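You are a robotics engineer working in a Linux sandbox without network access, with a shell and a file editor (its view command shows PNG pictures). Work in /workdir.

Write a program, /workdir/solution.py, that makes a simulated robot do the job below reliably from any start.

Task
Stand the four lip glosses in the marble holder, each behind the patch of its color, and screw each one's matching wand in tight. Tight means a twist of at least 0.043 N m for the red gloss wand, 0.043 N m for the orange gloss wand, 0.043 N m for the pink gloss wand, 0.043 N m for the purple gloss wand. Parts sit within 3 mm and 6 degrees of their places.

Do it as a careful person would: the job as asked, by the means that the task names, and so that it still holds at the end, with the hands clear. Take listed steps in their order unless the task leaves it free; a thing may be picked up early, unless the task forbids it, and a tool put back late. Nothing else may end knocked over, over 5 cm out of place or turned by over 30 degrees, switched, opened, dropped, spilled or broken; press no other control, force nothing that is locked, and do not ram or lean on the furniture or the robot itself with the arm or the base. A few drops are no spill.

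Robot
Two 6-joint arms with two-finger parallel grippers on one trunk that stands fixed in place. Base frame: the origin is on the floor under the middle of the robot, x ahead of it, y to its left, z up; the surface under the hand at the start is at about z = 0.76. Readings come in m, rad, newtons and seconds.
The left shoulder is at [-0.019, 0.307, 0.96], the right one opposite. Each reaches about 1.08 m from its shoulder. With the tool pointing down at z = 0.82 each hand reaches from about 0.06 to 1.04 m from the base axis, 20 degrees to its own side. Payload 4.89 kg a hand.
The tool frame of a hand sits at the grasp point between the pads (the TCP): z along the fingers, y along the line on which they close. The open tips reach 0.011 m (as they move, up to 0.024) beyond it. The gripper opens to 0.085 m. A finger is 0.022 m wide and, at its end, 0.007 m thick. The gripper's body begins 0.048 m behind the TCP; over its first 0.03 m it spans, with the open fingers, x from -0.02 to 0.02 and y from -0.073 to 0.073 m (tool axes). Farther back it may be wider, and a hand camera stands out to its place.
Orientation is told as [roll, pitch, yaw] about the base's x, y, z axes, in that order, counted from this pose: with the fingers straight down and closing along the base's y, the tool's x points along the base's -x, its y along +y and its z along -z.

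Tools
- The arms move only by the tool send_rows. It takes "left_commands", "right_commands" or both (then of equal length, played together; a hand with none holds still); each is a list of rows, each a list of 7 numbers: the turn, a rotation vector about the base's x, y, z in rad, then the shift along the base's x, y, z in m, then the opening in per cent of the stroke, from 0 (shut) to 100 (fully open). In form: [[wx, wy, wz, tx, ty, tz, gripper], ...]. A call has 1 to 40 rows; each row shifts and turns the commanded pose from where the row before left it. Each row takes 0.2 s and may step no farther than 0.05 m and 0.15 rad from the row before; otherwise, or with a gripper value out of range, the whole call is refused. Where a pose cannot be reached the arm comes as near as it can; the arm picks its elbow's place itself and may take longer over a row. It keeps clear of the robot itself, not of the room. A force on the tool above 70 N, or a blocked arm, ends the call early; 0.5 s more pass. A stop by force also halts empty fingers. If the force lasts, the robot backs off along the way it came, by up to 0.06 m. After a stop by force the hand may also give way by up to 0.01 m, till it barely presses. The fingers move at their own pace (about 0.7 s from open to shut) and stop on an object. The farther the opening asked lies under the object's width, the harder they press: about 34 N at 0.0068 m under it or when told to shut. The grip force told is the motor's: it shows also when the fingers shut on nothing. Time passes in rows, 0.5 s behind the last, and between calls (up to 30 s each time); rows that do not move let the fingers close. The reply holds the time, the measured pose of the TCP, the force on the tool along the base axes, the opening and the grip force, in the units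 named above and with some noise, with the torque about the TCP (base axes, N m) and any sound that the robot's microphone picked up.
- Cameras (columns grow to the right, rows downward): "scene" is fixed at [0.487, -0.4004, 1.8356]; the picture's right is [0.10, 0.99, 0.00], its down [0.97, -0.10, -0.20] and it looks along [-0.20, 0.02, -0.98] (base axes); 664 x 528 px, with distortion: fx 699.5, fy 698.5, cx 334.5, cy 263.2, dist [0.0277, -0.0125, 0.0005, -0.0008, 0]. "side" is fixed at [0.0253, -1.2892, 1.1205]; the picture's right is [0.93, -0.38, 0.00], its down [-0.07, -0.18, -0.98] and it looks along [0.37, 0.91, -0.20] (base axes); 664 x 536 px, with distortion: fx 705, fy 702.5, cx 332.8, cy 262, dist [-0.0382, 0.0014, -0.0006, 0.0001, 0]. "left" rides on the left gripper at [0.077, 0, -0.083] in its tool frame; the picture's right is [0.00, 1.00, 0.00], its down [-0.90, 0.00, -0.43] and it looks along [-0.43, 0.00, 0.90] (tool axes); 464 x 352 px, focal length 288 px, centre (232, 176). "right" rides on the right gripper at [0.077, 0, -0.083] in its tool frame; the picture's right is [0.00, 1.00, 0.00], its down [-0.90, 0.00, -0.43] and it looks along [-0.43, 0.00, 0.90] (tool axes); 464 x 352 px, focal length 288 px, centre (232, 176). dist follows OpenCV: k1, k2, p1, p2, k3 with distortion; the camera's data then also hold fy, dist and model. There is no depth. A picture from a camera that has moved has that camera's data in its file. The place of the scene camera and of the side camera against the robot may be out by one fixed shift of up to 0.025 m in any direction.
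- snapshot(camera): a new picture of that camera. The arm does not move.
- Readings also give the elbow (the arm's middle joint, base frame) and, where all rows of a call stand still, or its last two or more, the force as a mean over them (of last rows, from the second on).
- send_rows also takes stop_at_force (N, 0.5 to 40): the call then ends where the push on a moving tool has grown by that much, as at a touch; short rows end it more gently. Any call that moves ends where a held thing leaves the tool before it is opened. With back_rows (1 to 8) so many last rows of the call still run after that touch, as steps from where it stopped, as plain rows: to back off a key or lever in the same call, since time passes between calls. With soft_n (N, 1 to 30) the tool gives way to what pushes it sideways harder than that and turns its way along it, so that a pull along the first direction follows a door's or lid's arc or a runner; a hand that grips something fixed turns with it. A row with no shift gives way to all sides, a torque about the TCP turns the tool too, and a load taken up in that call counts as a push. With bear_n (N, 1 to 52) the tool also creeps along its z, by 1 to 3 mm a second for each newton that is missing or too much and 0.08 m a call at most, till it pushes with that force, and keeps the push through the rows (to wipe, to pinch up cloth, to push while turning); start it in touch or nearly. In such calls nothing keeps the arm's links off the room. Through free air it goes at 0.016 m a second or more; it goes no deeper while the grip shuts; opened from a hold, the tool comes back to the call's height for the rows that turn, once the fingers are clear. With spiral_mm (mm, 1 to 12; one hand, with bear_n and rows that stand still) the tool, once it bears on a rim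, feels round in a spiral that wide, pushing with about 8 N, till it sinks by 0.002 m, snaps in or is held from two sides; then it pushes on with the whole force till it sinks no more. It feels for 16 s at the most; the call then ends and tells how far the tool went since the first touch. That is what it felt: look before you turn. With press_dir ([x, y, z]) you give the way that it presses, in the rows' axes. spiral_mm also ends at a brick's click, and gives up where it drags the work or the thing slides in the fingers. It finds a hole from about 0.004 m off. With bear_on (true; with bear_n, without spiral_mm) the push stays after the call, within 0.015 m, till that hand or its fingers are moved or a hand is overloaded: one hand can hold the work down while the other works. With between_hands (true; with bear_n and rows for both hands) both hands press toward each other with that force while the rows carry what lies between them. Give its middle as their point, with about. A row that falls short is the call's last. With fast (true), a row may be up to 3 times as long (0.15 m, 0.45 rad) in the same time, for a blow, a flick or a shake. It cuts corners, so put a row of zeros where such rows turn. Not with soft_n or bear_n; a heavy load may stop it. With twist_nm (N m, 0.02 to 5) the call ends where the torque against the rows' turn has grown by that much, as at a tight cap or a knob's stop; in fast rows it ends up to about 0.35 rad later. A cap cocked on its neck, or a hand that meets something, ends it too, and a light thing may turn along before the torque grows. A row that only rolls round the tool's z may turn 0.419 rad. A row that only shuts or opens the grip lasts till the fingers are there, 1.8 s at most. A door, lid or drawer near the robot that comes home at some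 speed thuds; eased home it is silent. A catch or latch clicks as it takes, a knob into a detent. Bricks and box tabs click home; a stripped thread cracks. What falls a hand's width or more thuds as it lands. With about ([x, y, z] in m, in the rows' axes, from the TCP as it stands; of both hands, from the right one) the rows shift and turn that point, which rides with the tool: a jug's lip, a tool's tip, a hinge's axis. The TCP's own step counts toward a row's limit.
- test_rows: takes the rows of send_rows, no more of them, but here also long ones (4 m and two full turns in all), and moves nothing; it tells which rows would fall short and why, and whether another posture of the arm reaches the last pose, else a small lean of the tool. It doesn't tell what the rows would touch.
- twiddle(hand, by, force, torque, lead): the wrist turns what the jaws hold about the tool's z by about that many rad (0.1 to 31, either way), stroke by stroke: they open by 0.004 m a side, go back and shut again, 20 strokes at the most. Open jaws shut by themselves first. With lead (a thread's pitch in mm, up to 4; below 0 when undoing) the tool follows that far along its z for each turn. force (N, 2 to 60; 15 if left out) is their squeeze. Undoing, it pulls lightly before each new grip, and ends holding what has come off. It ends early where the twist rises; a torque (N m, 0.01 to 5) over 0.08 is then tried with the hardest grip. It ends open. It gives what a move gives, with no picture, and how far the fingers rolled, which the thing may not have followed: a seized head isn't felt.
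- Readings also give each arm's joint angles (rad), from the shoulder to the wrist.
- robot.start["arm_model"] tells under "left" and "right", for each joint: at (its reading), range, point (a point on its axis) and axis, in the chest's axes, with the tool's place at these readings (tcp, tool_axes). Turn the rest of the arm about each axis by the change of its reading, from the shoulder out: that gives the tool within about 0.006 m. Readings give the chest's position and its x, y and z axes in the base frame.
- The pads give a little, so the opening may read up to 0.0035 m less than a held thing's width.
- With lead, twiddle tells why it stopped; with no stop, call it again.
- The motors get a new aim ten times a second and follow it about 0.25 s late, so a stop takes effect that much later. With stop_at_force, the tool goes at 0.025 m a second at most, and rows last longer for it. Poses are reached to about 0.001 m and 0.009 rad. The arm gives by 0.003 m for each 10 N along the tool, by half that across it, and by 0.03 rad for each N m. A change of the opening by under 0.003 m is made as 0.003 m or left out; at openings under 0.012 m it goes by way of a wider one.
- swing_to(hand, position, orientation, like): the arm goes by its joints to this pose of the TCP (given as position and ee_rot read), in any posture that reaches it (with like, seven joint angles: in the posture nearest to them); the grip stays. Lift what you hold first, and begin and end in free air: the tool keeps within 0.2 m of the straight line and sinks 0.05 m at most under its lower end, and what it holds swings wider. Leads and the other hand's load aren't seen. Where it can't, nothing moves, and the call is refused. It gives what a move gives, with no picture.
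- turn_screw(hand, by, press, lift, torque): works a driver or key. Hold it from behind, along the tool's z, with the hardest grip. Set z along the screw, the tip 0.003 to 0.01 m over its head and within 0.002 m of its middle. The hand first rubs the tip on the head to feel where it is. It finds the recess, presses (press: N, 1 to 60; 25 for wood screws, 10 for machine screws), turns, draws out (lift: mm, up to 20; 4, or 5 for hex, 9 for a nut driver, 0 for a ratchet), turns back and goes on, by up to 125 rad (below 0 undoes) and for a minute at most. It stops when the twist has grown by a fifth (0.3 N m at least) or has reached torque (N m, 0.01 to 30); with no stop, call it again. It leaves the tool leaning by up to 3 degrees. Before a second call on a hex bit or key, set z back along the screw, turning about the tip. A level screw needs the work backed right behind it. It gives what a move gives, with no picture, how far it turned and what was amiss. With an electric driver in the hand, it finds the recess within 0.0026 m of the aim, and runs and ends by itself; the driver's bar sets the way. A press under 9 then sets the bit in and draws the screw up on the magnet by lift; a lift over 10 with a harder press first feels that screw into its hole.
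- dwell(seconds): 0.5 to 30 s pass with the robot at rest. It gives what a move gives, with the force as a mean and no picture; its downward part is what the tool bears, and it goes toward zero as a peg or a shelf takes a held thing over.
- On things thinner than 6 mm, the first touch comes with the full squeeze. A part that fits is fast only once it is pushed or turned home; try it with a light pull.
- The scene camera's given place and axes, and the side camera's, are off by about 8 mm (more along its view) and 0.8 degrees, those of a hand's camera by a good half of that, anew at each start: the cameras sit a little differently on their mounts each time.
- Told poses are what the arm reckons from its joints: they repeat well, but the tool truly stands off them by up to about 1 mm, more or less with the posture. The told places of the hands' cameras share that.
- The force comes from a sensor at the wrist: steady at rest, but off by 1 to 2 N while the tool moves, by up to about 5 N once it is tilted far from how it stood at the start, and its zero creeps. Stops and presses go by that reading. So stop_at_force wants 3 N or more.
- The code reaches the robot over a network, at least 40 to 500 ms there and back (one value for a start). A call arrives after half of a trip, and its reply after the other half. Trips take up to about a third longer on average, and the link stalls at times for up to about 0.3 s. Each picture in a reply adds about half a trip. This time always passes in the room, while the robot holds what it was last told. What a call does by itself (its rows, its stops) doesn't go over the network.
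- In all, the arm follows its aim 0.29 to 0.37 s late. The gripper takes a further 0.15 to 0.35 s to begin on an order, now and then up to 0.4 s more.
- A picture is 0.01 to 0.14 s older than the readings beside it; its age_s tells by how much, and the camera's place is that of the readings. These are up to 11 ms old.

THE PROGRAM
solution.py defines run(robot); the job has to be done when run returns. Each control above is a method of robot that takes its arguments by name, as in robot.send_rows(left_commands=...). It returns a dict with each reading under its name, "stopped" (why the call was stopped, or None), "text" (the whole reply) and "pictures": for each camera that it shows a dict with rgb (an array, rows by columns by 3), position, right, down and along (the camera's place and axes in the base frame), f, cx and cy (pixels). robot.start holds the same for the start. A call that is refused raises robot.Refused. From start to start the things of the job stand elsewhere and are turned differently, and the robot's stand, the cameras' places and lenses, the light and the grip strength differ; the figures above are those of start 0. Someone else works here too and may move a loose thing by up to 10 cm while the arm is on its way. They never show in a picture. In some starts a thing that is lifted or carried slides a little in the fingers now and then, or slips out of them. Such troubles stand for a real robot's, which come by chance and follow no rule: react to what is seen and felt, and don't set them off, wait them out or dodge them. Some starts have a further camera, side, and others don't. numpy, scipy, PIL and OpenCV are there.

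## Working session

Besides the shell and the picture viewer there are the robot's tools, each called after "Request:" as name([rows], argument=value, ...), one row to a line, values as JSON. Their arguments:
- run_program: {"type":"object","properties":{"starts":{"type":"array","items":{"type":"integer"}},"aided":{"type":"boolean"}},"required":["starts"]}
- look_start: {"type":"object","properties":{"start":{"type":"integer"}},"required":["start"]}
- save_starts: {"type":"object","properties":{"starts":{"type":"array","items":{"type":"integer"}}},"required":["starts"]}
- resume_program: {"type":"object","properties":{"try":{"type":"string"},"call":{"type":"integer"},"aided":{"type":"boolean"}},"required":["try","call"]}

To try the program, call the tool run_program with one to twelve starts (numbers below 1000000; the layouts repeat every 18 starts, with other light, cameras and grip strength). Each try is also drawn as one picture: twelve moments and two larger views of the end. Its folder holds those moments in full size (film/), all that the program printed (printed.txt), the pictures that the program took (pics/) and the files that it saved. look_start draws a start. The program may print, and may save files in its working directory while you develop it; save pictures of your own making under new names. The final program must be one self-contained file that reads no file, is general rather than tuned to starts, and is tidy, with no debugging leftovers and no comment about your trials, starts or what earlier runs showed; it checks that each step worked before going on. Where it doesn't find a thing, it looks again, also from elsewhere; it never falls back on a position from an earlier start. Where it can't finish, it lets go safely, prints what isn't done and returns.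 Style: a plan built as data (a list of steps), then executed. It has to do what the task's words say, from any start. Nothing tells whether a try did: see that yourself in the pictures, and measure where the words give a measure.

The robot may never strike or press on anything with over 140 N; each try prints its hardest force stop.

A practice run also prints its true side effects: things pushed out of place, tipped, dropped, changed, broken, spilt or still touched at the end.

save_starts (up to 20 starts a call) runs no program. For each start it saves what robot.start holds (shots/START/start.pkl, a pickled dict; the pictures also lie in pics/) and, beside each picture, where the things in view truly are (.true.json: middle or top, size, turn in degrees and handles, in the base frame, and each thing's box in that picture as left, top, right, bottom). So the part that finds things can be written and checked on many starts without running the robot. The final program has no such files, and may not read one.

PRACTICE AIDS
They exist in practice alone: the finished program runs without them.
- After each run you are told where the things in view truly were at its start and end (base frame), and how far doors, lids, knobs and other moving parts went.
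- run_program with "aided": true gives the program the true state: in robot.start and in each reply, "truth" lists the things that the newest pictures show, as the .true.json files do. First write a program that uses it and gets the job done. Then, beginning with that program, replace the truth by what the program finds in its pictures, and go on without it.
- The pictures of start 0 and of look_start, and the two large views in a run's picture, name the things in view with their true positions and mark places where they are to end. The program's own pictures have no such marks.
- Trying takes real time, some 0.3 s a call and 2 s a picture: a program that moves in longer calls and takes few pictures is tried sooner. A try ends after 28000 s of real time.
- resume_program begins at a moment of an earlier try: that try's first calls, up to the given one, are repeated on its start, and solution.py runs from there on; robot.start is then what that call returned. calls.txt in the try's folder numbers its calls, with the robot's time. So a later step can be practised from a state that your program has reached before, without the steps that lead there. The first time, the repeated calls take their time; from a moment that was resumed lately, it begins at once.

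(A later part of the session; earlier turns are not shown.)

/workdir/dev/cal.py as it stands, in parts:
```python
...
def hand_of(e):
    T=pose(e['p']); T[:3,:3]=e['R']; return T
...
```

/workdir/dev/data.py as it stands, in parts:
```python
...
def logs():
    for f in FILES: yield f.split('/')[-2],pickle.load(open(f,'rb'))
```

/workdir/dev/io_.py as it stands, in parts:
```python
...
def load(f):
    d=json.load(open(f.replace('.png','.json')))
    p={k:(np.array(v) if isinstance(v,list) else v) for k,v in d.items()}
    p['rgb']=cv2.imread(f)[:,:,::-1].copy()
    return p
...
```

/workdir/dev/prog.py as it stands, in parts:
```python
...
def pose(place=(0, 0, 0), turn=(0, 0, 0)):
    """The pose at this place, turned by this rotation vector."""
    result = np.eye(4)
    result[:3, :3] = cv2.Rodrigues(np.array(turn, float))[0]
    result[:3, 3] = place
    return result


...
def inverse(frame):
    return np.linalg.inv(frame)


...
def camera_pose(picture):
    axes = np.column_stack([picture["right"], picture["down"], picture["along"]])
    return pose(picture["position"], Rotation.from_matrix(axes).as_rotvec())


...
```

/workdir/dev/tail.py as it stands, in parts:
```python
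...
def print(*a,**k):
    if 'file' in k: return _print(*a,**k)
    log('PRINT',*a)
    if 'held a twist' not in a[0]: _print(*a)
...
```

```bash
cd /workdir; grep -E "held|miss|TROUBLE|====|stopped|transfer" runs/013_start3/log.txt | grep -v twiddle | cut -c1-170 | head -90
```

```text
[  43.6 #11 c22] ==== bring lip gloss red
[  67.6 #19 c38] transfer ('right', 0.01, 'lean', 0.0, [0.0, 0.0, 60.0], 0.038, 0.01, 0.0) 0.1s
[  79.7 #21 c45]    held 0.77 foot [0.8, -0.9, -60.4] d [0.8, -0.9, -0.0] tilt [-0.001  0.002] 0.2s
[  79.7 #21 c45]    miss [0.3, -0.1, 75.7]
[  84.2 #22 c48]    held 0.79 foot [0.8, -0.6, -60.4] d [0.8, -0.6, -0.0] tilt [0.    0.001] 0.2s
[  84.2 #22 c48]    miss [-0.2, 1.1, 32.3]
[  88.7 #22 c50]     send_rows right [0.7228, -0.0831, 0.8314] [0.8, -0.6, 1.0] 0.018 stopped in row 9 (right hand): touch
[  91.8 #23 c53] ==== bring lip gloss orange
[  91.8 #23 c53] transfer ('right', 0.14, 'lean', 0.0, [0.0, 0.0, 60.0], 0.038, 0.11, 0.03) 0.0s
[ 107.0 #25 c60]    held 0.85 foot [-0.3, -0.7, -62.6] d [-0.5, -0.7, -2.0] tilt [-0.004  0.001] 0.2s
[ 107.0 #25 c60]    miss [-0.1, 0.3, 82.8]
[ 111.8 #26 c63]    held 0.83 foot [-0.2, -0.6, -62.7] d [-0.4, -0.6, -2.2] tilt [-0.005  0.001] 0.2s
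[ 111.8 #26 c63]    miss [-0.1, 0.5, 31.5]
[ 116.1 #26 c65]     send_rows right [0.7567, -0.114, 0.8333] [0.7, -0.2, 0.2] 0.018 stopped in row 8 (right hand): touch
[ 119.2 #27 c68] ==== bring lip gloss pink
[ 119.2 #27 c68] transfer ('right', 0.08, 'lean', 0.0, [0.0, 0.0, 60.0], 0.038, 0.05, 0.03) 0.0s
[ 132.1 #29 c75]    held 0.71 foot [-0.4, -0.4, -59.7] d [-0.2, -0.4, -0.0] tilt [-0.003 -0.   ] 0.2s
[ 132.1 #29 c75]    miss [-0.9, 0.3, 84.1]
[ 136.9 #30 c78]    held 0.74 foot [-0.2, -0.5, -59.7] d [-0.0, -0.5, -0.0] tilt [-0.003 -0.   ] 0.2s
[ 136.9 #30 c78]    miss [-0.1, 0.7, 32.9]
[ 140.3 #30 c80]     send_rows right [0.7891, -0.1468, 0.8543] [0.4, -0.3, -0.6] 0.018 stopped in row 5 (right hand): touch
[ 141.6 #31 c82]    held 0.72 foot [-0.1, -0.6, -59.7] d [0.1, -0.6, 0.0] tilt [-0.003  0.   ] 0.2s
[ 141.6 #31 c82]    miss [0.1, 0.5, 30.3]
[ 145.1 #31 c84]     send_rows right [0.789, -0.1467, 0.8476] [1.1, -0.3, -1.0] 0.018 stopped in row 5 (right hand): touch
[ 146.3 #32 c86]    held 0.77 foot [0.0, -0.7, -59.7] d [0.2, -0.7, 0.0] tilt [-0.004  0.   ] 0.2s
[ 146.3 #32 c86]    miss [0.2, 0.4, 23.0]
[ 150.6 #32 c88]     send_rows right [0.789, -0.1464, 0.8299] [0.4, -0.2, 1.0] 0.018 stopped in row 8 (right hand): touch
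[ 153.6 #33 c91] ==== bring lip gloss purple
[ 153.6 #33 c91] transfer ('right', 0.04, 'lean', 0.0, [0.0, 0.0, 60.0], 0.038, 0.01, 0.03) 0.0s
[ 166.4 #35 c98]    held 0.78 foot [0.4, -0.2, -60.0] d [0.8, -0.2, -0.0] tilt [-0.  0.] 0.2s
[ 166.4 #35 c98]    miss [0.2, 1.2, 84.5]
[ 171.2 #36 c101]    held 0.68 foot [0.1, -0.2, -60.0] d [0.5, -0.2, -0.0] tilt [ 0.002 -0.   ] 0.2s
[ 171.2 #36 c101]    miss [-0.6, 0.7, 31.6]
[ 175.5 #36 c103]     send_rows right [0.8207, -0.1799, 0.8314] [0.5, -0.6, 1.2] 0.018 stopped in row 8 (right hand): touch
[ 178.6 #37 c106] ==== bring gloss wand red
[ 204.4 #45 c122] transfer ('right', 0.03, 'lean', 0.0, [0.0, 0.0, 71.0], 0.038, 0.03, 0.0) 0.1s
[ 218.0 #47 c129]    held 0.71 foot [0.3, -0.6, -70.7] d [0.6, -0.6, -0.0] tilt [-0.001 -0.   ] 0.2s
[ 218.0 #47 c129]    miss [0.1, 0.5, 65.1]
[ 221.2 #48 c132]    held 0.71 foot [0.2, -0.5, -70.7] d [0.6, -0.5, -0.0] tilt [-0.002 -0.   ] 0.2s
[ 221.2 #48 c132]    miss [-0.8, 1.4, 51.8]
[ 226.2 #48 c134]     send_rows right [0.723, -0.0822, 0.8647] [0.4, -0.7, 2.0] 0.0194 stopped in row 12 (right hand): touch
[ 229.1 #49 c137] ==== tighten red
[ 304.8 #50 c148] ==== bring gloss wand orange
[ 304.8 #50 c148] transfer ('right', 0.1, 'lean', 0.0, [0.0, 0.0, 71.0], 0.038, 0.04, 0.06) 0.1s
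[ 317.0 #51 c154]     send_rows right [0.7566, -0.1184, 0.9535] [0.1, -0.5, -0.5] 0.0104 stopped in row 11 (right hand): the held thing left the tool
[ 317.0 #51 c154] !!!! TROUBLE the gloss wand slipped out of the fingers
[ 319.6 #51 c156] ==== bring gloss wand pink
[ 334.1 #55 c164] transfer ('right', 0.02, 'lean', 0.0, [0.0, 0.0, 71.0], 0.038, 0.02, 0.0) 0.1s
[ 347.5 #57 c171]    held 0.66 foot [0.9, -0.4, -70.7] d [0.3, -0.4, -0.0] tilt [-0.001  0.   ] 0.2s
[ 347.5 #57 c171]    miss [-0.3, -0.4, 61.1]
[ 350.5 #58 c174]    held 0.69 foot [0.9, -0.6, -70.7] d [0.3, -0.6, -0.0] tilt [-0.001  0.   ] 0.2s
[ 350.5 #58 c174]    miss [-1.2, 0.2, 51.5]
[ 355.5 #58 c176]     send_rows right [0.788, -0.1475, 0.8649] [0.0, -0.2, 1.3] 0.0194 stopped in row 12 (right hand): touch
[ 358.4 #59 c179] ==== tighten pink
[ 424.8 #60 c190] ==== bring gloss wand purple
[ 424.8 #60 c190] transfer ('right', 0.09, 'lean', 0.0, [0.0, 0.0, 71.0], 0.038, 0.03, 0.06) 0.1s
[ 439.4 #62 c197]    held 0.79 foot [0.9, -0.5, -71.8] d [1.0, -0.5, 0.0] tilt [-0.007  0.   ] 0.2s
[ 439.4 #62 c197]    miss [1.2, 1.3, 88.3]
[ 443.7 #63 c200]    held 0.77 foot [0.9, -0.7, -71.8] d [0.9, -0.7, 0.0] tilt [-0.005  0.   ] 0.2s
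[ 443.7 #63 c200]    miss [-1.5, 0.9, 52.3]
[ 448.8 #63 c202]     send_rows right [0.8198, -0.1801, 0.8689] [0.5, -0.2, 0.9] 0.0194 stopped in row 13 (right hand): touch
[ 451.7 #64 c205] !!!! TROUBLE the picture does not show the purple gloss wand in its place
[ 454.9 #64 c207] ==== bring gloss wand orange
[ 475.5 #70 c219] transfer None 0.0s
[ 475.5 #70 c219] transfer None 0.0s
[ 475.5 #70 c219] transfer None 0.0s
[ 475.5 #70 c219] transfer None 0.0s
[ 475.5 #70 c219] transfer None 0.0s
[ 475.5 #70 c219] transfer None 0.0s
[ 475.5 #70 c219] transfer None 0.0s
[ 475.5 #70 c219] transfer None 0.0s
[ 475.5 #70 c219] transfer None 0.0s
[ 475.5 #70 c219] transfer None 0.0s
[ 475.5 #70 c219] transfer None 0.0s
[ 475.5 #70 c219] !!!! TROUBLE the fingers have no room round the gloss wand
[ 479.0 #70 c221] ==== bring gloss wand purple
[ 479.0 #70 c221] ==== tighten purple
[ 559.7 #71 c233] ==== bring gloss wand orange
[ 559.7 #71 c233] transfer None 0.0s
[ 559.7 #71 c233] transfer None 0.0s
[ 559.7 #71 c233] transfer None 0.0s
[ 559.7 #71 c233] transfer None 0.0s
[ 559.7 #71 c233] transfer None 0.0s
[ 559.7 #71 c233] transfer None 0.0s
[ 559.7 #71 c233] transfer None 0.0s
[ 559.7 #71 c233] transfer None 0.0s
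[ 559.7 #71 c233] transfer None 0.0s
[ 559.7 #71 c233] transfer None 0.0s
[ 559.7 #71 c233] transfer None 0.0s
[ 559.7 #71 c233] !!!! TROUBLE the fingers have no room round the gloss wand
```

```bash
cd /workdir; grep -n "==== bring lip gloss red" -A52 runs/013_start9/log.txt | grep -E "held|miss|TROUBLE|stopped|transfer|refit" | head -32| cut -d- -f2- | cut -c1-150
```

```text
[  64.0 #19 c38] transfer ('right', 0.02, 'lean', 0.0, [0.0, 0.0, 60.0], 0.038, 0.02, 0.0) 0.0s
[  67.8 #20 c40]    refit lip gloss 0.74 [0.3, -0.1, 0.0]
[  75.9 #21 c45]    held 0.76 foot [1.1, -1.1, -60.4] d [1.2, -1.1, -0.0] tilt [ 0.002 -0.001] 0.2s
[  75.9 #21 c45]    miss [0.5, -0.1, 74.7]
[  80.0 #22 c48]    held 0.83 foot [1.0, -1.2, -60.4] d [1.1, -1.2, -0.0] tilt [ 0.005 -0.   ] 0.2s
[  80.0 #22 c48]    miss [-0.8, 1.6, 31.4]
[  83.1 #22 c50]     send_rows right [0.722, -0.0137, 0.8563] [0.7, -0.5, 0.1] 0.0179 stopped in row 4 (right hand): touch
[  84.3 #23 c52]    held 0.9 foot [1.2, -1.5, -60.4] d [1.2, -1.5, -0.0] tilt [0.002 0.   ] 0.2s
[  84.3 #23 c52]    miss [-0.5, 1.6, 30.8]
[  87.2 #23 c54]     send_rows right [0.7221, -0.0138, 0.856] [1.4, -0.3, -0.7] 0.0179 stopped in row 4 (right hand): touch
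[  88.4 #24 c56]    held 0.86 foot [1.2, -1.5, -60.4] d [1.3, -1.5, -0.0] tilt [0.002 0.002] 0.2s
[  88.4 #24 c56]    miss [-0.6, 1.8, 31.1]
[  91.4 #24 c58]     send_rows right [0.7223, -0.014, 0.856] [1.7, -0.4, -0.9] 0.0179 stopped in row 4 (right hand): touch
[  92.6 #25 c60]    held 0.83 foot [1.2, -1.5, -60.4] d [1.3, -1.5, -0.0] tilt [0.002 0.002] 0.2s
[  92.6 #25 c60]    miss [0.1, 1.3, 30.7]
[  95.5 #25 c62]     send_rows right [0.7206, -0.0145, 0.8576] [0.3, 0.1, 1.2] 0.0179 stopped in row 4 (right hand): touch
[  96.7 #26 c64]    held 0.96 foot [1.3, -1.5, -60.4] d [1.4, -1.5, -0.0] tilt [0.003 0.001] 0.2s
[  96.7 #26 c64]    miss [-1.2, 1.4, 31.6]
[  99.7 #26 c66]     send_rows right [0.7229, -0.0129, 0.8559] [0.3, -1.3, -1.0] 0.0179 stopped in row 4 (right hand): touch
[ 100.8 #27 c68]    held 0.96 foot [1.3, -1.6, -60.4] d [1.4, -1.6, -0.0] tilt [0.003 0.001] 0.2s
[ 100.8 #27 c68]    miss [1.0, 1.3, 30.4]
[ 103.7 #27 c70]     send_rows right [0.7195, -0.0155, 0.8576] [0.1, -0.3, 1.2] 0.0179 stopped in row 3 (right hand): touch
[ 103.7 #27 c70] !!!! TROUBLE the lip gloss meets the rim and does not go in
[ 110.4 #27 c72]     send_rows right [0.6632, 0.0303, 0.8216] [-0.2, -0.2, 1.1] 0.0179 stopped in row 18 (right hand): touch
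[ 121.3 #29 c80] transfer ('right', 0.01, 'lean', 0.0, [0.0, 0.0, 60.0], 0.038, 0.01, 0.0) 0.0s
[ 124.8 #30 c82]    refit lip gloss 0.9 [0.1, 0.1, 0.0]
[ 134.0 #31 c87]    held 0.8 foot [0.7, -1.1, -60.0] d [0.9, -1.1, 0.0] tilt [-0.001 -0.001] 0.2s
[ 134.0 #31 c87]    miss [0.1, 0.1, 74.4]
[ 138.1 #32 c90]    held 0.84 foot [1.0, -1.1, -60.0] d [1.2, -1.1, 0.0] tilt [-0.003 -0.001] 0.2s
[ 138.1 #32 c90]    miss [-0.2, 0.7, 31.3]
[ 142.2 #32 c92]     send_rows right [0.7547, -0.0462, 0.8321] [0.3, 0.1, 1.2] 0.0179 stopped in row 9 (right hand): touch
[ 201.6 #43 c133] transfer ('right', 0.09, 'lean', 0.0, [0.0, 0.0, 60.0], 0.038, 0.02, 0.07) 0.0s
```

View /workdir/runs/013_start3/film.png

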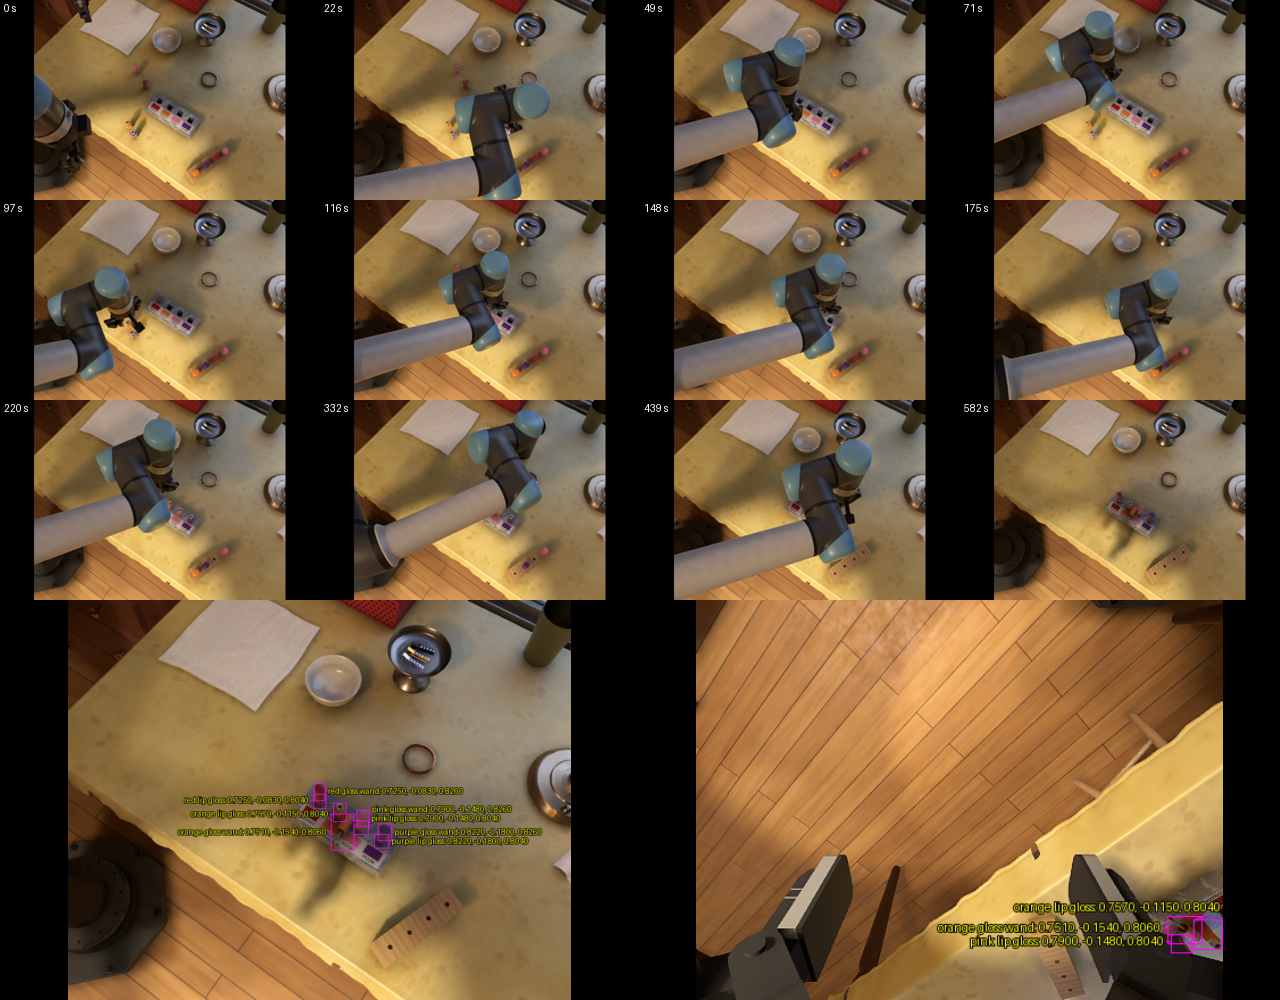

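```bash
cd /workdir/dev; cat > t19.py <<'E'
from t7 import *
def f(hand,pic):
    m=inverse(hand)@camera_pose(pic); return np.r_[m[:3,3]*1e3,Rotation.from_matrix(m[:3,:3]@np.array([[0,np.cos(.4444),np.sin(.4444)],[1,0,0],[0,np.sin(.4444),-np.cos(.4444)]]).T).as_rotvec()*1e3]
for k in (0,3,4,6,9,11):
    s=pickle.load(open(f'/workdir/shots/{k}/start.pkl','rb'))
    print(k,*[f(pose(s[h+'_position'],Rotation.from_euler('xyz',s[h+'_ee_rot']).as_rotvec()),s['pictures'][h]).round(1) for h in('right','left')])
for name,L in logs():
    A=np.array([f(hand_of(e),e['pic']) for e in L if e['cam']=='right']); print(name,A.mean(0).round(2),A.std(0).round(2))
E
python3 t19.py; head -c 600 ../runs/013_start9/calls.txt; grep -n "#6[34] " ../runs/013_start3/log.txt | cut -c1-140 | head
```

```text
0 [-76.2   1.3  84.1  -0.2   0.3  -0.2] [-76.7  -0.1  84.   -0.8  -0.1  -0.8]
3 [-77.6  -0.7  84.1   0.1   0.3   0.4] [-78.7   0.   82.9  -0.8  -0.3   0.2]
4 [-75.5   0.   84.2   1.9  -0.1  -0.2] [-76.9  -0.4  84.    2.2  -0.6   0.7]
6 [-76.3  -0.3  83.8   0.3  -0.7  -0.8] [-76.8   0.1  83.6  -0.5  -0.7  -1.4]
9 [-77.7  -1.1  84.7  -2.3   0.8  -1.4] [-77.1  -0.1  84.   -2.    0.9  -0.7]
11 [-75.5  -0.8  84.2   0.1   1.1  -0.5] [-76.4  -0.3  83.5  -1.2   1.9  -0.5]
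007_start4 [-7.561e+01  8.000e-02  8.420e+01  1.460e+00 -8.500e-01  4.500e-01] [0.3  0.41 0.15 0.74 0.92 0.71]
009_start0 [-76.05   1.17  84.34  -0.19   0.85  -0.88] [0.43 0.42 0.21 0.82 0.79 0.72]
009_start11 [-76.53  -1.29  84.27   0.68   0.89   0.41] [0.55 0.4  0.23 0.84 0.77 0.6 ]
009_start2 [-7.772e+01 -4.400e-01  8.392e+01  5.000e-01 -8.000e-02  7.000e-02] [0.3  0.36 0.25 0.58 0.75 0.68]
009_start3 [-7.790e+01  1.000e-02  8.398e+01  4.600e-01  3.100e-01 -2.800e-01] [0.36 0.41 0.23 0.79 0.79 0.77]
010_start1 [-7.705e+01 -1.350e+00  8.434e+01 -4.100e-01 -6.000e-02  6.000e-01] [0.49 0.36 0.22 0.65 0.78 0.75]
010_start10 [-7.750e+01  1.170e+00  8.419e+01  7.000e-02  7.200e-01  9.100e-01] [0.35 0.38 0.19 0.74 0.82 0.83]
010_start5 [-7.653e+01 -1.140e+00  8.416e+01  1.900e-01 -7.400e-01 -7.000e-02] [0.37 0.35 0.19 0.68 0.55 0.66]
010_start6 [-76.29  -0.67  83.88   0.21  -0.97  -0.7 ] [0.33 0.26 0.22 0.67 0.63 0.67]
010_start8 [-78.06  -0.35  84.11   0.76  -0.7    1.6 ] [0.35 0.37 0.25 0.71 0.69 0.7 ]
010_start9 [-78.24  -0.34  84.31  -1.4    1.39  -0.94] [0.35 0.46 0.2  0.86 0.86 0.72]
1 3.2 s send_rows
2 3.3 s snapshot
3 6.9 s send_rows
4 7.1 s snapshot
5 9.4 s send_rows
6 9.5 s snapshot
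7 11.9 s send_rows
8 12.0 s snapshot
9 15.7 s send_rows
10 15.8 s snapshot
11 20.9 s send_rows
12 21.1 s snapshot
13 25.2 s send_rows
14 25.3 s snapshot
15 30.2 s send_rows
16 30.3 s snapshot
17 33.5 s send_rows
18 33.6 s snapshot
19 38.2 s send_rows
20 38.3 s snapshot
21 41.5 s send_rows
22 41.6 s snapshot
23 46.4 s send_rows
24 46.5 s snapshot
25 48.8 s send_rows
26 48.9 s snapshot
27 51.4 s send_rows
28 51.5 s snapshot
29 53.8 s send_rows
30 53.9 s snapshot
31 56.6 s send_rows
32 56.8 s 133:[ 443.7 #63 c200]    held 0.77 foot [0.9, -0.7, -71.8] d [0.9, -0.7, 0.0] tilt [-0.005  0.   ] 0.2s
134:[ 443.7 #63 c200]    holder True 0.88 [761.9, -141.2, 796.8] 45.2
135:[ 443.7 #63 c200]    refit lip gloss 0.64 [-0.2, 0.3, 0.0]
136:[ 443.7 #63 c200]    miss [-1.5, 0.9, 52.3]
137:[ 448.8 #63 c202]     send_rows right [0.8198, -0.1801, 0.8689] [0.5, -0.2, 0.9] 0.0194 stopped in row 13 (right hand): touch
138:[ 451.7 #64 c205]    refit gloss wand 0.39 None
139:[ 451.7 #64 c205] !!!! TROUBLE the picture does not show the purple gloss wand in its place
140:[ 451.7 #64 c205] PRINT Could not yet put the purple gloss wand into its lip gloss: the picture does not show the purple gloss wand in i
141:[ 454.9 #64 c207] ==== bring gloss wand orange
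```

```bash
cd /workdir; ls; wc -l src/*.py; cat src/a_head.py src/b_view.py src/c_holder.py
```

```text
__pycache__
dev
pics
runs
shots
solution.py
src
start0
  127 src/a_head.py
  155 src/b_view.py
   73 src/c_holder.py
  259 src/d_parts.py
  138 src/e_arm.py
  168 src/f_bench.py
  357 src/g_job.py
   62 src/h_plan.py
 1339 total
"""Stand four lip glosses in the marble holder and screw each one's wand in tight.

Poses are 4 x 4 matrices in the base frame. A hand's frame sits at its grasp point and is
parallel to the base frame when the fingers point straight down and close along y. A part's
frame sits at its lower end (a tube's foot, a wand's tip) with z along it.
"""
import itertools
from dataclasses import dataclass, field, replace
from functools import partial

import cv2
import numpy as np
from scipy.optimize import least_squares, linear_sum_assignment
from scipy.spatial.transform import Rotation

UP = np.array([0.0, 0.0, 1.0])
TABLE_Z = 0.76

# Nominal hues as (log red/green, log blue/green); they only put names to the holder's patches.
HUES = {"red": (1.5, 0.25), "orange": (0.5, -0.75), "pink": (0.5, 0.28), "purple": (0.6, 0.95)}

# The holder's frame sits in the middle of its top, with x from the patches toward the pockets.
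HOLDER_SIZE = np.array([0.080, 0.200, 0.036])
LABEL = (-0.019, 0.0, 0.034, 0.185)  # rectangles: middle x, y and size in x, y
PATCHES = [(-0.01375, 0.04625 * k, 0.0187, 0.0337) for k in (1.5, 0.5, -0.5, -1.5)]
POCKETS = [(0.014, 0.046 * k, 0.0197, 0.0197) for k in (1.5, 0.5, -0.5, -1.5)]
POCKET_DEPTH = 0.026
BLOCK_SIZE = np.array([0.170, 0.046, 0.052])
WAND_RESTING, WAND_HOME = 0.023, 0.018  # a wand's tip above its tube's foot, before and after screwing

TRAVEL_HEIGHT = 0.125  # above the table; the job's tallest things stay under it
FULL_OPENING = 0.085
FINGERTIP = 0.0235  # beyond the grasp point, when nearly shut
HAND_CAMERA = np.array([-0.077, 0.0, 0.083])
CLEAR_SIGHT = np.array([0.28, 0.0, -0.96])  # from a hand's camera, through the middle of what the fingers leave free
NEEDED_TWIST = 0.043
TIGHT_TWIST = 0.12  # read at the wrist, with room for the sensor's noise
TRIES = 6


class Trouble(Exception):
    """A step did not go as planned; the text tells what was seen or felt."""


# ---------------------------------------------------------------------------------- geometry

def unit(v):
    return v / np.maximum(np.linalg.norm(v, axis=-1, keepdims=True), 1e-12)


def wrap(angle, period=2 * np.pi):
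    return (angle + period / 2) % period - period / 2


def pose(place=(0, 0, 0), turn=(0, 0, 0)):
    """The pose at this place, turned by this rotation vector."""
    result = np.eye(4)
    result[:3, :3] = cv2.Rodrigues(np.array(turn, float))[0]
    result[:3, 3] = place
    return result


def raised(frame, height):
    return pose(height * UP) @ frame


def apart(a, b):
    """Distance between points as seen from above."""
    return np.linalg.norm(np.subtract(a, b)[..., :2], axis=-1)


def inverse(frame):
    return np.linalg.inv(frame)


def carry(frame, points):
    """Points given in a frame, told in that frame's parent."""
    return np.asarray(points) @ frame[:3, :3].T + frame[:3, 3]


def heading(frame):
    return np.arctan2(frame[1, 0] - frame[0, 1], frame[0, 0] + frame[1, 1])


def corners(rectangle):
    x, y, length, width = rectangle
    return np.array([(x + i * length / 2, y + j * width / 2, 0) for i, j in ((1, 1), (-1, 1), (-1, -1), (1, -1))])


def ring_segments(points):
    return np.stack([points, np.roll(points, -1, axis=0)], axis=1)


@dataclass
class Box:
    frame: np.ndarray
    size: np.ndarray

    @property
    def corners(self):
        return carry(self.frame, np.array(list(itertools.product((-0.5, 0.5), repeat=3))) * self.size)

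    def distance(self, points):
        """Signed distance of points from the surface, negative inside."""
        excess = np.abs((points - self.frame[:3, 3]) @ self.frame[:3, :3]) - np.asarray(self.size) / 2
        return np.linalg.norm(np.maximum(excess, 0), axis=-1) + np.minimum(excess.max(axis=-1), 0)

    def hides(self, points, eye):
        """Which points lie behind this box as seen from the eye."""
        start = (points - self.frame[:3, 3]) @ self.frame[:3, :3]
        ray = (eye - points) @ self.frame[:3, :3] + 1e-12
        half = np.asarray(self.size) / 2
        crossings = np.stack([(-half - start) / ray, (half - start) / ray])
        enter, leave = crossings.min(axis=0).max(axis=-1), crossings.max(axis=0).min(axis=-1)
        return (enter < leave) & (leave > 0.01)


def gripper_boxes(hand, gap):
    """The fingers, their links and the gripper's body, for a hand at this pose and opening."""
    boxes = [Box(hand @ pose((0, 0, 0.075)), (0.044, 0.12, 0.056))]
    for side in (-1, 1):
        boxes += [Box(hand @ pose((0, side * (gap / 2 + 0.004), -0.002)), (0.022, 0.008, 0.038)),
                  Box(hand @ pose((0, side * (gap / 2 + 0.009), 0.006)), (0.022, 0.010, 0.024)),
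                  Box(hand @ pose((0, side * (gap / 2 + 0.015), 0.033)), (0.028, 0.022, 0.036))]
    return boxes


# ---------------------------------------------------------------------------------- pictures

def chroma(rgb, white):
    """Colour without brightness: log red/green and log blue/green, zero for white."""
    level = np.log((rgb + 8) / (white + 8))
    return level[..., [0, 2]] - level[..., [1]]


def tint(hue):
    """How much a hue is like a gloss, from 0 to 1; the table stays near 0 in sun and shade."""
    reddish, orange = hue[..., 0] + 0.3 * hue[..., 1], 0.85 * hue[..., 0] - 0.55 * hue[..., 1] - 0.38
    return np.clip((np.maximum(reddish, orange) - 0.1) / 0.35, 0, 1)


def camera_pose(picture):
    axes = np.column_stack([picture["right"], picture["down"], picture["along"]])
    return pose(picture["position"], Rotation.from_matrix(axes).as_rotvec())


@dataclass
class Camera:
    """What has been learnt about one camera: how it truly sits, and how it shows colours."""
    mount: np.ndarray = field(default_factory=lambda: np.zeros(6))
    white: np.ndarray = field(default_factory=lambda: np.array([220.0, 200.0, 185.0]))
    patches: dict = None


class View:
    """One picture with its camera and, for a hand's camera, the hand that stands in front of what it shows."""

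    def __init__(self, picture, camera, hand=None, gap=0.0):
        self.rgb = np.asarray(picture["rgb"], np.float32)
        self.camera, self.told, self.hand = camera, camera_pose(picture), hand
        self.blinds = [] if hand is None else gripper_boxes(hand, gap - 0.004)
        self.focal = np.array([picture["f"], picture.get("fy", picture["f"])])
        self.centre = np.array([picture["cx"], picture["cy"]])
        self.radial = np.asarray(picture.get("dist", (0, 0)))[:2]
        self.hue = chroma(cv2.GaussianBlur(self.rgb, (0, 0), 0.7), camera.white).astype(np.float32)
        self.tint = tint(self.hue)
        self.unclaimed = self.tint.copy()

    @property
    def frame(self):
        return self.told @ pose(self.camera.mount[:3], self.camera.mount[3:])

    @property
    def eye(self):
        return self.frame[:3, 3]

    def project(self, points):
        frame = self.frame
        local = (points - frame[:3, 3]) @ frame[:3, :3]
        flat = local[..., :2] / np.maximum(local[..., 2:], 1e-3)
        square = np.minimum((flat ** 2).sum(axis=-1, keepdims=True), 1)
        return flat * (1 + square * (self.radial[0] + square * self.radial[1])) * self.focal + self.centre

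    def lift(self, pixels, height):
        """The points at this height that these pixels show."""
        flat = (np.asarray(pixels) - self.centre) / self.focal
        rays = np.concatenate([flat, np.ones_like(flat[..., :1])], axis=-1) @ self.frame[:3, :3].T
        return self.eye + rays * (height - self.eye[2]) / np.minimum(rays[..., 2:], -1e-3)

    def blank(self, points):
        """Take the tint out of what these points span: it is accounted for."""
        hull = cv2.convexHull(np.round(self.project(points)).astype(np.int32))
        cv2.fillConvexPoly(self.unclaimed, hull, 0)

    def shows(self, points, others=()):
        pixels = self.project(points)
        shown = ((pixels > 2) & (pixels < np.array(self.rgb.shape[1::-1]) - 3)).all(axis=-1)
        for box in (*self.blinds, *others):
            shown &= ~box.hides(points, self.eye)
        return shown


def sample(image, pixels):
    """An image's values at sub-pixel places of any array shape."""
    flat = pixels.reshape(-1, 2).astype(np.float32)
    padded = np.resize(flat, (len(flat) // 1024 + 1, 1024, 2))
    values = cv2.remap(image, padded, None, cv2.INTER_LINEAR, borderMode=cv2.BORDER_REPLICATE)
    return values.reshape(-1, *image.shape[2:])[:len(flat)].reshape(pixels.shape[:-1] + image.shape[2:])


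def find_edges(view, segments, reach):
    """For each segment, the best colour edge within reach (pixels): place, normal and strength."""
    def slopes(profile):
        return np.linalg.norm(profile[:, 2:] - profile[:, :-2], axis=-1)

    ends = view.project(segments)
    along = ends[:, 1] - ends[:, 0]
    normal = unit(along[:, ::-1] * (1, -1))
    offsets = np.arange(-reach - 2, reach + 2.01, 0.5)
    stations = ends[:, :1] + np.linspace(0.15, 0.85, 5)[:, None] * along[:, None]
    profile = sample(view.rgb, stations[:, :, None] + offsets[:, None] * normal[:, None, None]).mean(axis=1)
    slope = slopes(profile[:, 2:-2]) / np.sqrt(profile.mean(axis=(1, 2)) * 120 + 1000)[:, None]
    strength = slope[:, 1:-1] * (slope[:, 1:-1] >= np.maximum(slope[:, 2:], slope[:, :-2]))
    rows = np.arange(len(ends))
    best = (np.sqrt(strength) * np.exp(-0.7 * (offsets[4:-4] / reach) ** 2)).argmax(axis=1)
    # The lens blurs light, not pixel values, so an edge's exact place is taken from their square.
    light = slopes(profile ** 2)[rows[:, None], best[:, None] + np.arange(7)]
    peak = light[:, 1:-1].argmax(axis=1)
    before, at, after = (light[rows, peak + k] for k in range(3))
    shift = offsets[best + peak + 2] + 0.25 * np.clip((after - before) / (abs(2 * at - before - after) + 1e-6), -1, 1)
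    return ends.mean(axis=1) + shift[:, None] * normal, normal, strength[rows, best]


def fit_edges(views, start, spread, outline, reaches, camera=None):
    """Move a thing from its start pose until its outline lies on the edges in the views.

    spread tells how far each of the six local freedoms may be expected to be off (0 holds it);
    outline(view, frame) gives the thing's visible edges in its own frame. With a camera, its
    mount is fitted too. Returns the pose and the share of the outline that was found.
    """
    spread = np.concatenate([spread, [0.004] * 3 + [0.008] * 3 if camera else []])
    free = np.flatnonzero(spread)

    def unpack(scaled):
        values = np.zeros(len(spread))
        values[free] = scaled * spread[free]
        if camera:
            camera.mount = values[6:]
        return start @ pose(values[:3], values[3:6])

    def misses(frame, found):
        return np.concatenate([((view.project(carry(frame, ends)).mean(axis=1) - place) * normal).sum(axis=1)
                               for view, ends, place, normal in found])

    scaled, support = np.zeros(len(free)), 0.0
    if camera:
        scaled[-6:] = camera.mount / spread[6:]
    for reach in reaches:
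        frame = unpack(scaled)
        found, weights, lengths = [], [], []
        for view in views:
            ends = outline(view, frame)
            if len(ends):
                place, normal, strength = find_edges(view, carry(frame, ends), reach)
                found.append((view, ends, place, normal))
                weights.append(np.clip(strength / 0.1, 0, 1))
                lengths.append(np.linalg.norm(np.diff(view.project(carry(frame, ends)), axis=1)[:, 0], axis=1))
        if not found:
            return start, 0.0
        weights, lengths = np.concatenate(weights), np.concatenate(lengths)
        trust = weights * np.sqrt(np.minimum(lengths / 12, 1))

        def residuals(values):
            miss = misses(unpack(values), found)
            softened = np.sign(miss) * reach * 0.3 * np.sqrt(np.log1p((miss / (reach * 0.3)) ** 2))
            return np.concatenate([trust * softened / 0.4, values])

        scaled = least_squares(residuals, scaled, max_nfev=6).x
        support = (lengths * weights * np.exp(-misses(unpack(scaled), found) ** 2)).sum() / lengths.sum()
    return unpack(scaled), support


# ---------------------------------------------------------------------------------- the holder

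def holder_box(holder):
    return Box(raised(holder, -HOLDER_SIZE[2] / 2), HOLDER_SIZE - 0.001)


def holder_outline(blinds=()):
    edges = np.concatenate([ring_segments(corners(rectangle)) for rectangle in PATCHES + POCKETS])

    def outline(view, frame):
        stations = edges[:, :1] + np.linspace(0.1, 0.9, 3)[:, None] * (edges[:, 1:] - edges[:, :1])
        return edges[view.shows(carry(frame, stations), blinds).all(axis=1)]

    return outline


def guess_holder(view, middle, radius, headings, step=0.002):
    """The holder's likeliest pose near a point, with a score: tinted patches on a label, then dark pockets."""
    def square(half):
        ticks = np.arange(-round(half / step), round(half / step) + 1) * step
        return np.stack([*np.meshgrid(ticks, ticks), np.zeros((len(ticks),) * 2)], axis=-1)

    def covers(rectangles, local):
        return sum((np.abs(local[..., :2] - r[:2]) < np.array(r[2:]) / 2).all(axis=-1) for r in rectangles) * 1.0

    ground = square(radius + 0.11) + middle
    pixels, shown = view.project(ground), view.shows(ground)
    layers = [0.4 * sample(view.tint, pixels), np.log(sample(view.rgb, pixels).max(axis=-1) + 20)]
    layers = [np.where(shown, layer, np.median(layer)).astype(np.float32) for layer in layers]
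    guesses = []
    for angle in headings:
        local = carry(pose(turn=-angle * UP), square(0.11))
        top = covers([(0, 0, *HOLDER_SIZE[:2])], local)
        patterns = covers(PATCHES, local), 0.4 * covers([LABEL], local) - covers(POCKETS, local)
        score = 0
        for layer, pattern in zip(layers, patterns):
            pattern = (top * (pattern - pattern[top > 0].mean())).astype(np.float32)
            mask = (top / top.sum()).astype(np.float32)
            variance = (cv2.matchTemplate(layer ** 2, mask, cv2.TM_CCORR)
                        - cv2.matchTemplate(layer, mask, cv2.TM_CCORR) ** 2)
            scale = np.linalg.norm(pattern) * np.sqrt(top.sum() * (np.maximum(variance, 0) + 0.003))
            score = score + cv2.matchTemplate(layer, pattern, cv2.TM_CCORR) / scale / 2
        row, column = np.unravel_index(score.argmax(), score.shape)
        margin = len(local) // 2
        guesses.append((score.max(), pose(ground[row + margin, column + margin], angle * UP)))
    return max(guesses, key=lambda guess: guess[0])


def label_colours(view, holder, rectangle):
    x, y, length, width = rectangle
    grid = itertools.product(np.linspace(-0.35, 0.35, 8), np.linspace(-0.35, 0.35, 12))
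    return sample(view.rgb, view.project(carry(holder, [(x + i * length, y + j * width, 0) for i, j in grid])))


def read_patches(view, holder):
    """Learn how the camera shows white and the patches; returns each colour's place in the row."""
    label = label_colours(view, holder, LABEL)
    view.camera.white = np.median(label[np.argsort(label.min(axis=1))[-20:]], axis=0)
    patches = np.array([np.median(label_colours(view, holder, patch), axis=0) for patch in PATCHES])
    misfit = np.linalg.norm(np.array(list(HUES.values()))[:, None] - chroma(patches, view.camera.white), axis=-1)
    slots = dict(zip(HUES, linear_sum_assignment(misfit)[1]))
    view.camera.patches = patches[list(slots.values())]
    return slots


def patches_agree(view, holder, slots, blinds):
    """Whether most patches in view have their colours, so that the fit is not one pocket along."""
    votes = 0
    for index, slot in enumerate(slots.values()):
        if view.shows(carry(holder, (*PATCHES[slot][:2], 0)), blinds):
            seen = np.median(label_colours(view, holder, PATCHES[slot]), axis=0)
            votes += 1 if np.linalg.norm(chroma(view.camera.patches, seen), axis=1).argmin() == index else -1
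    return votes >= 0
```

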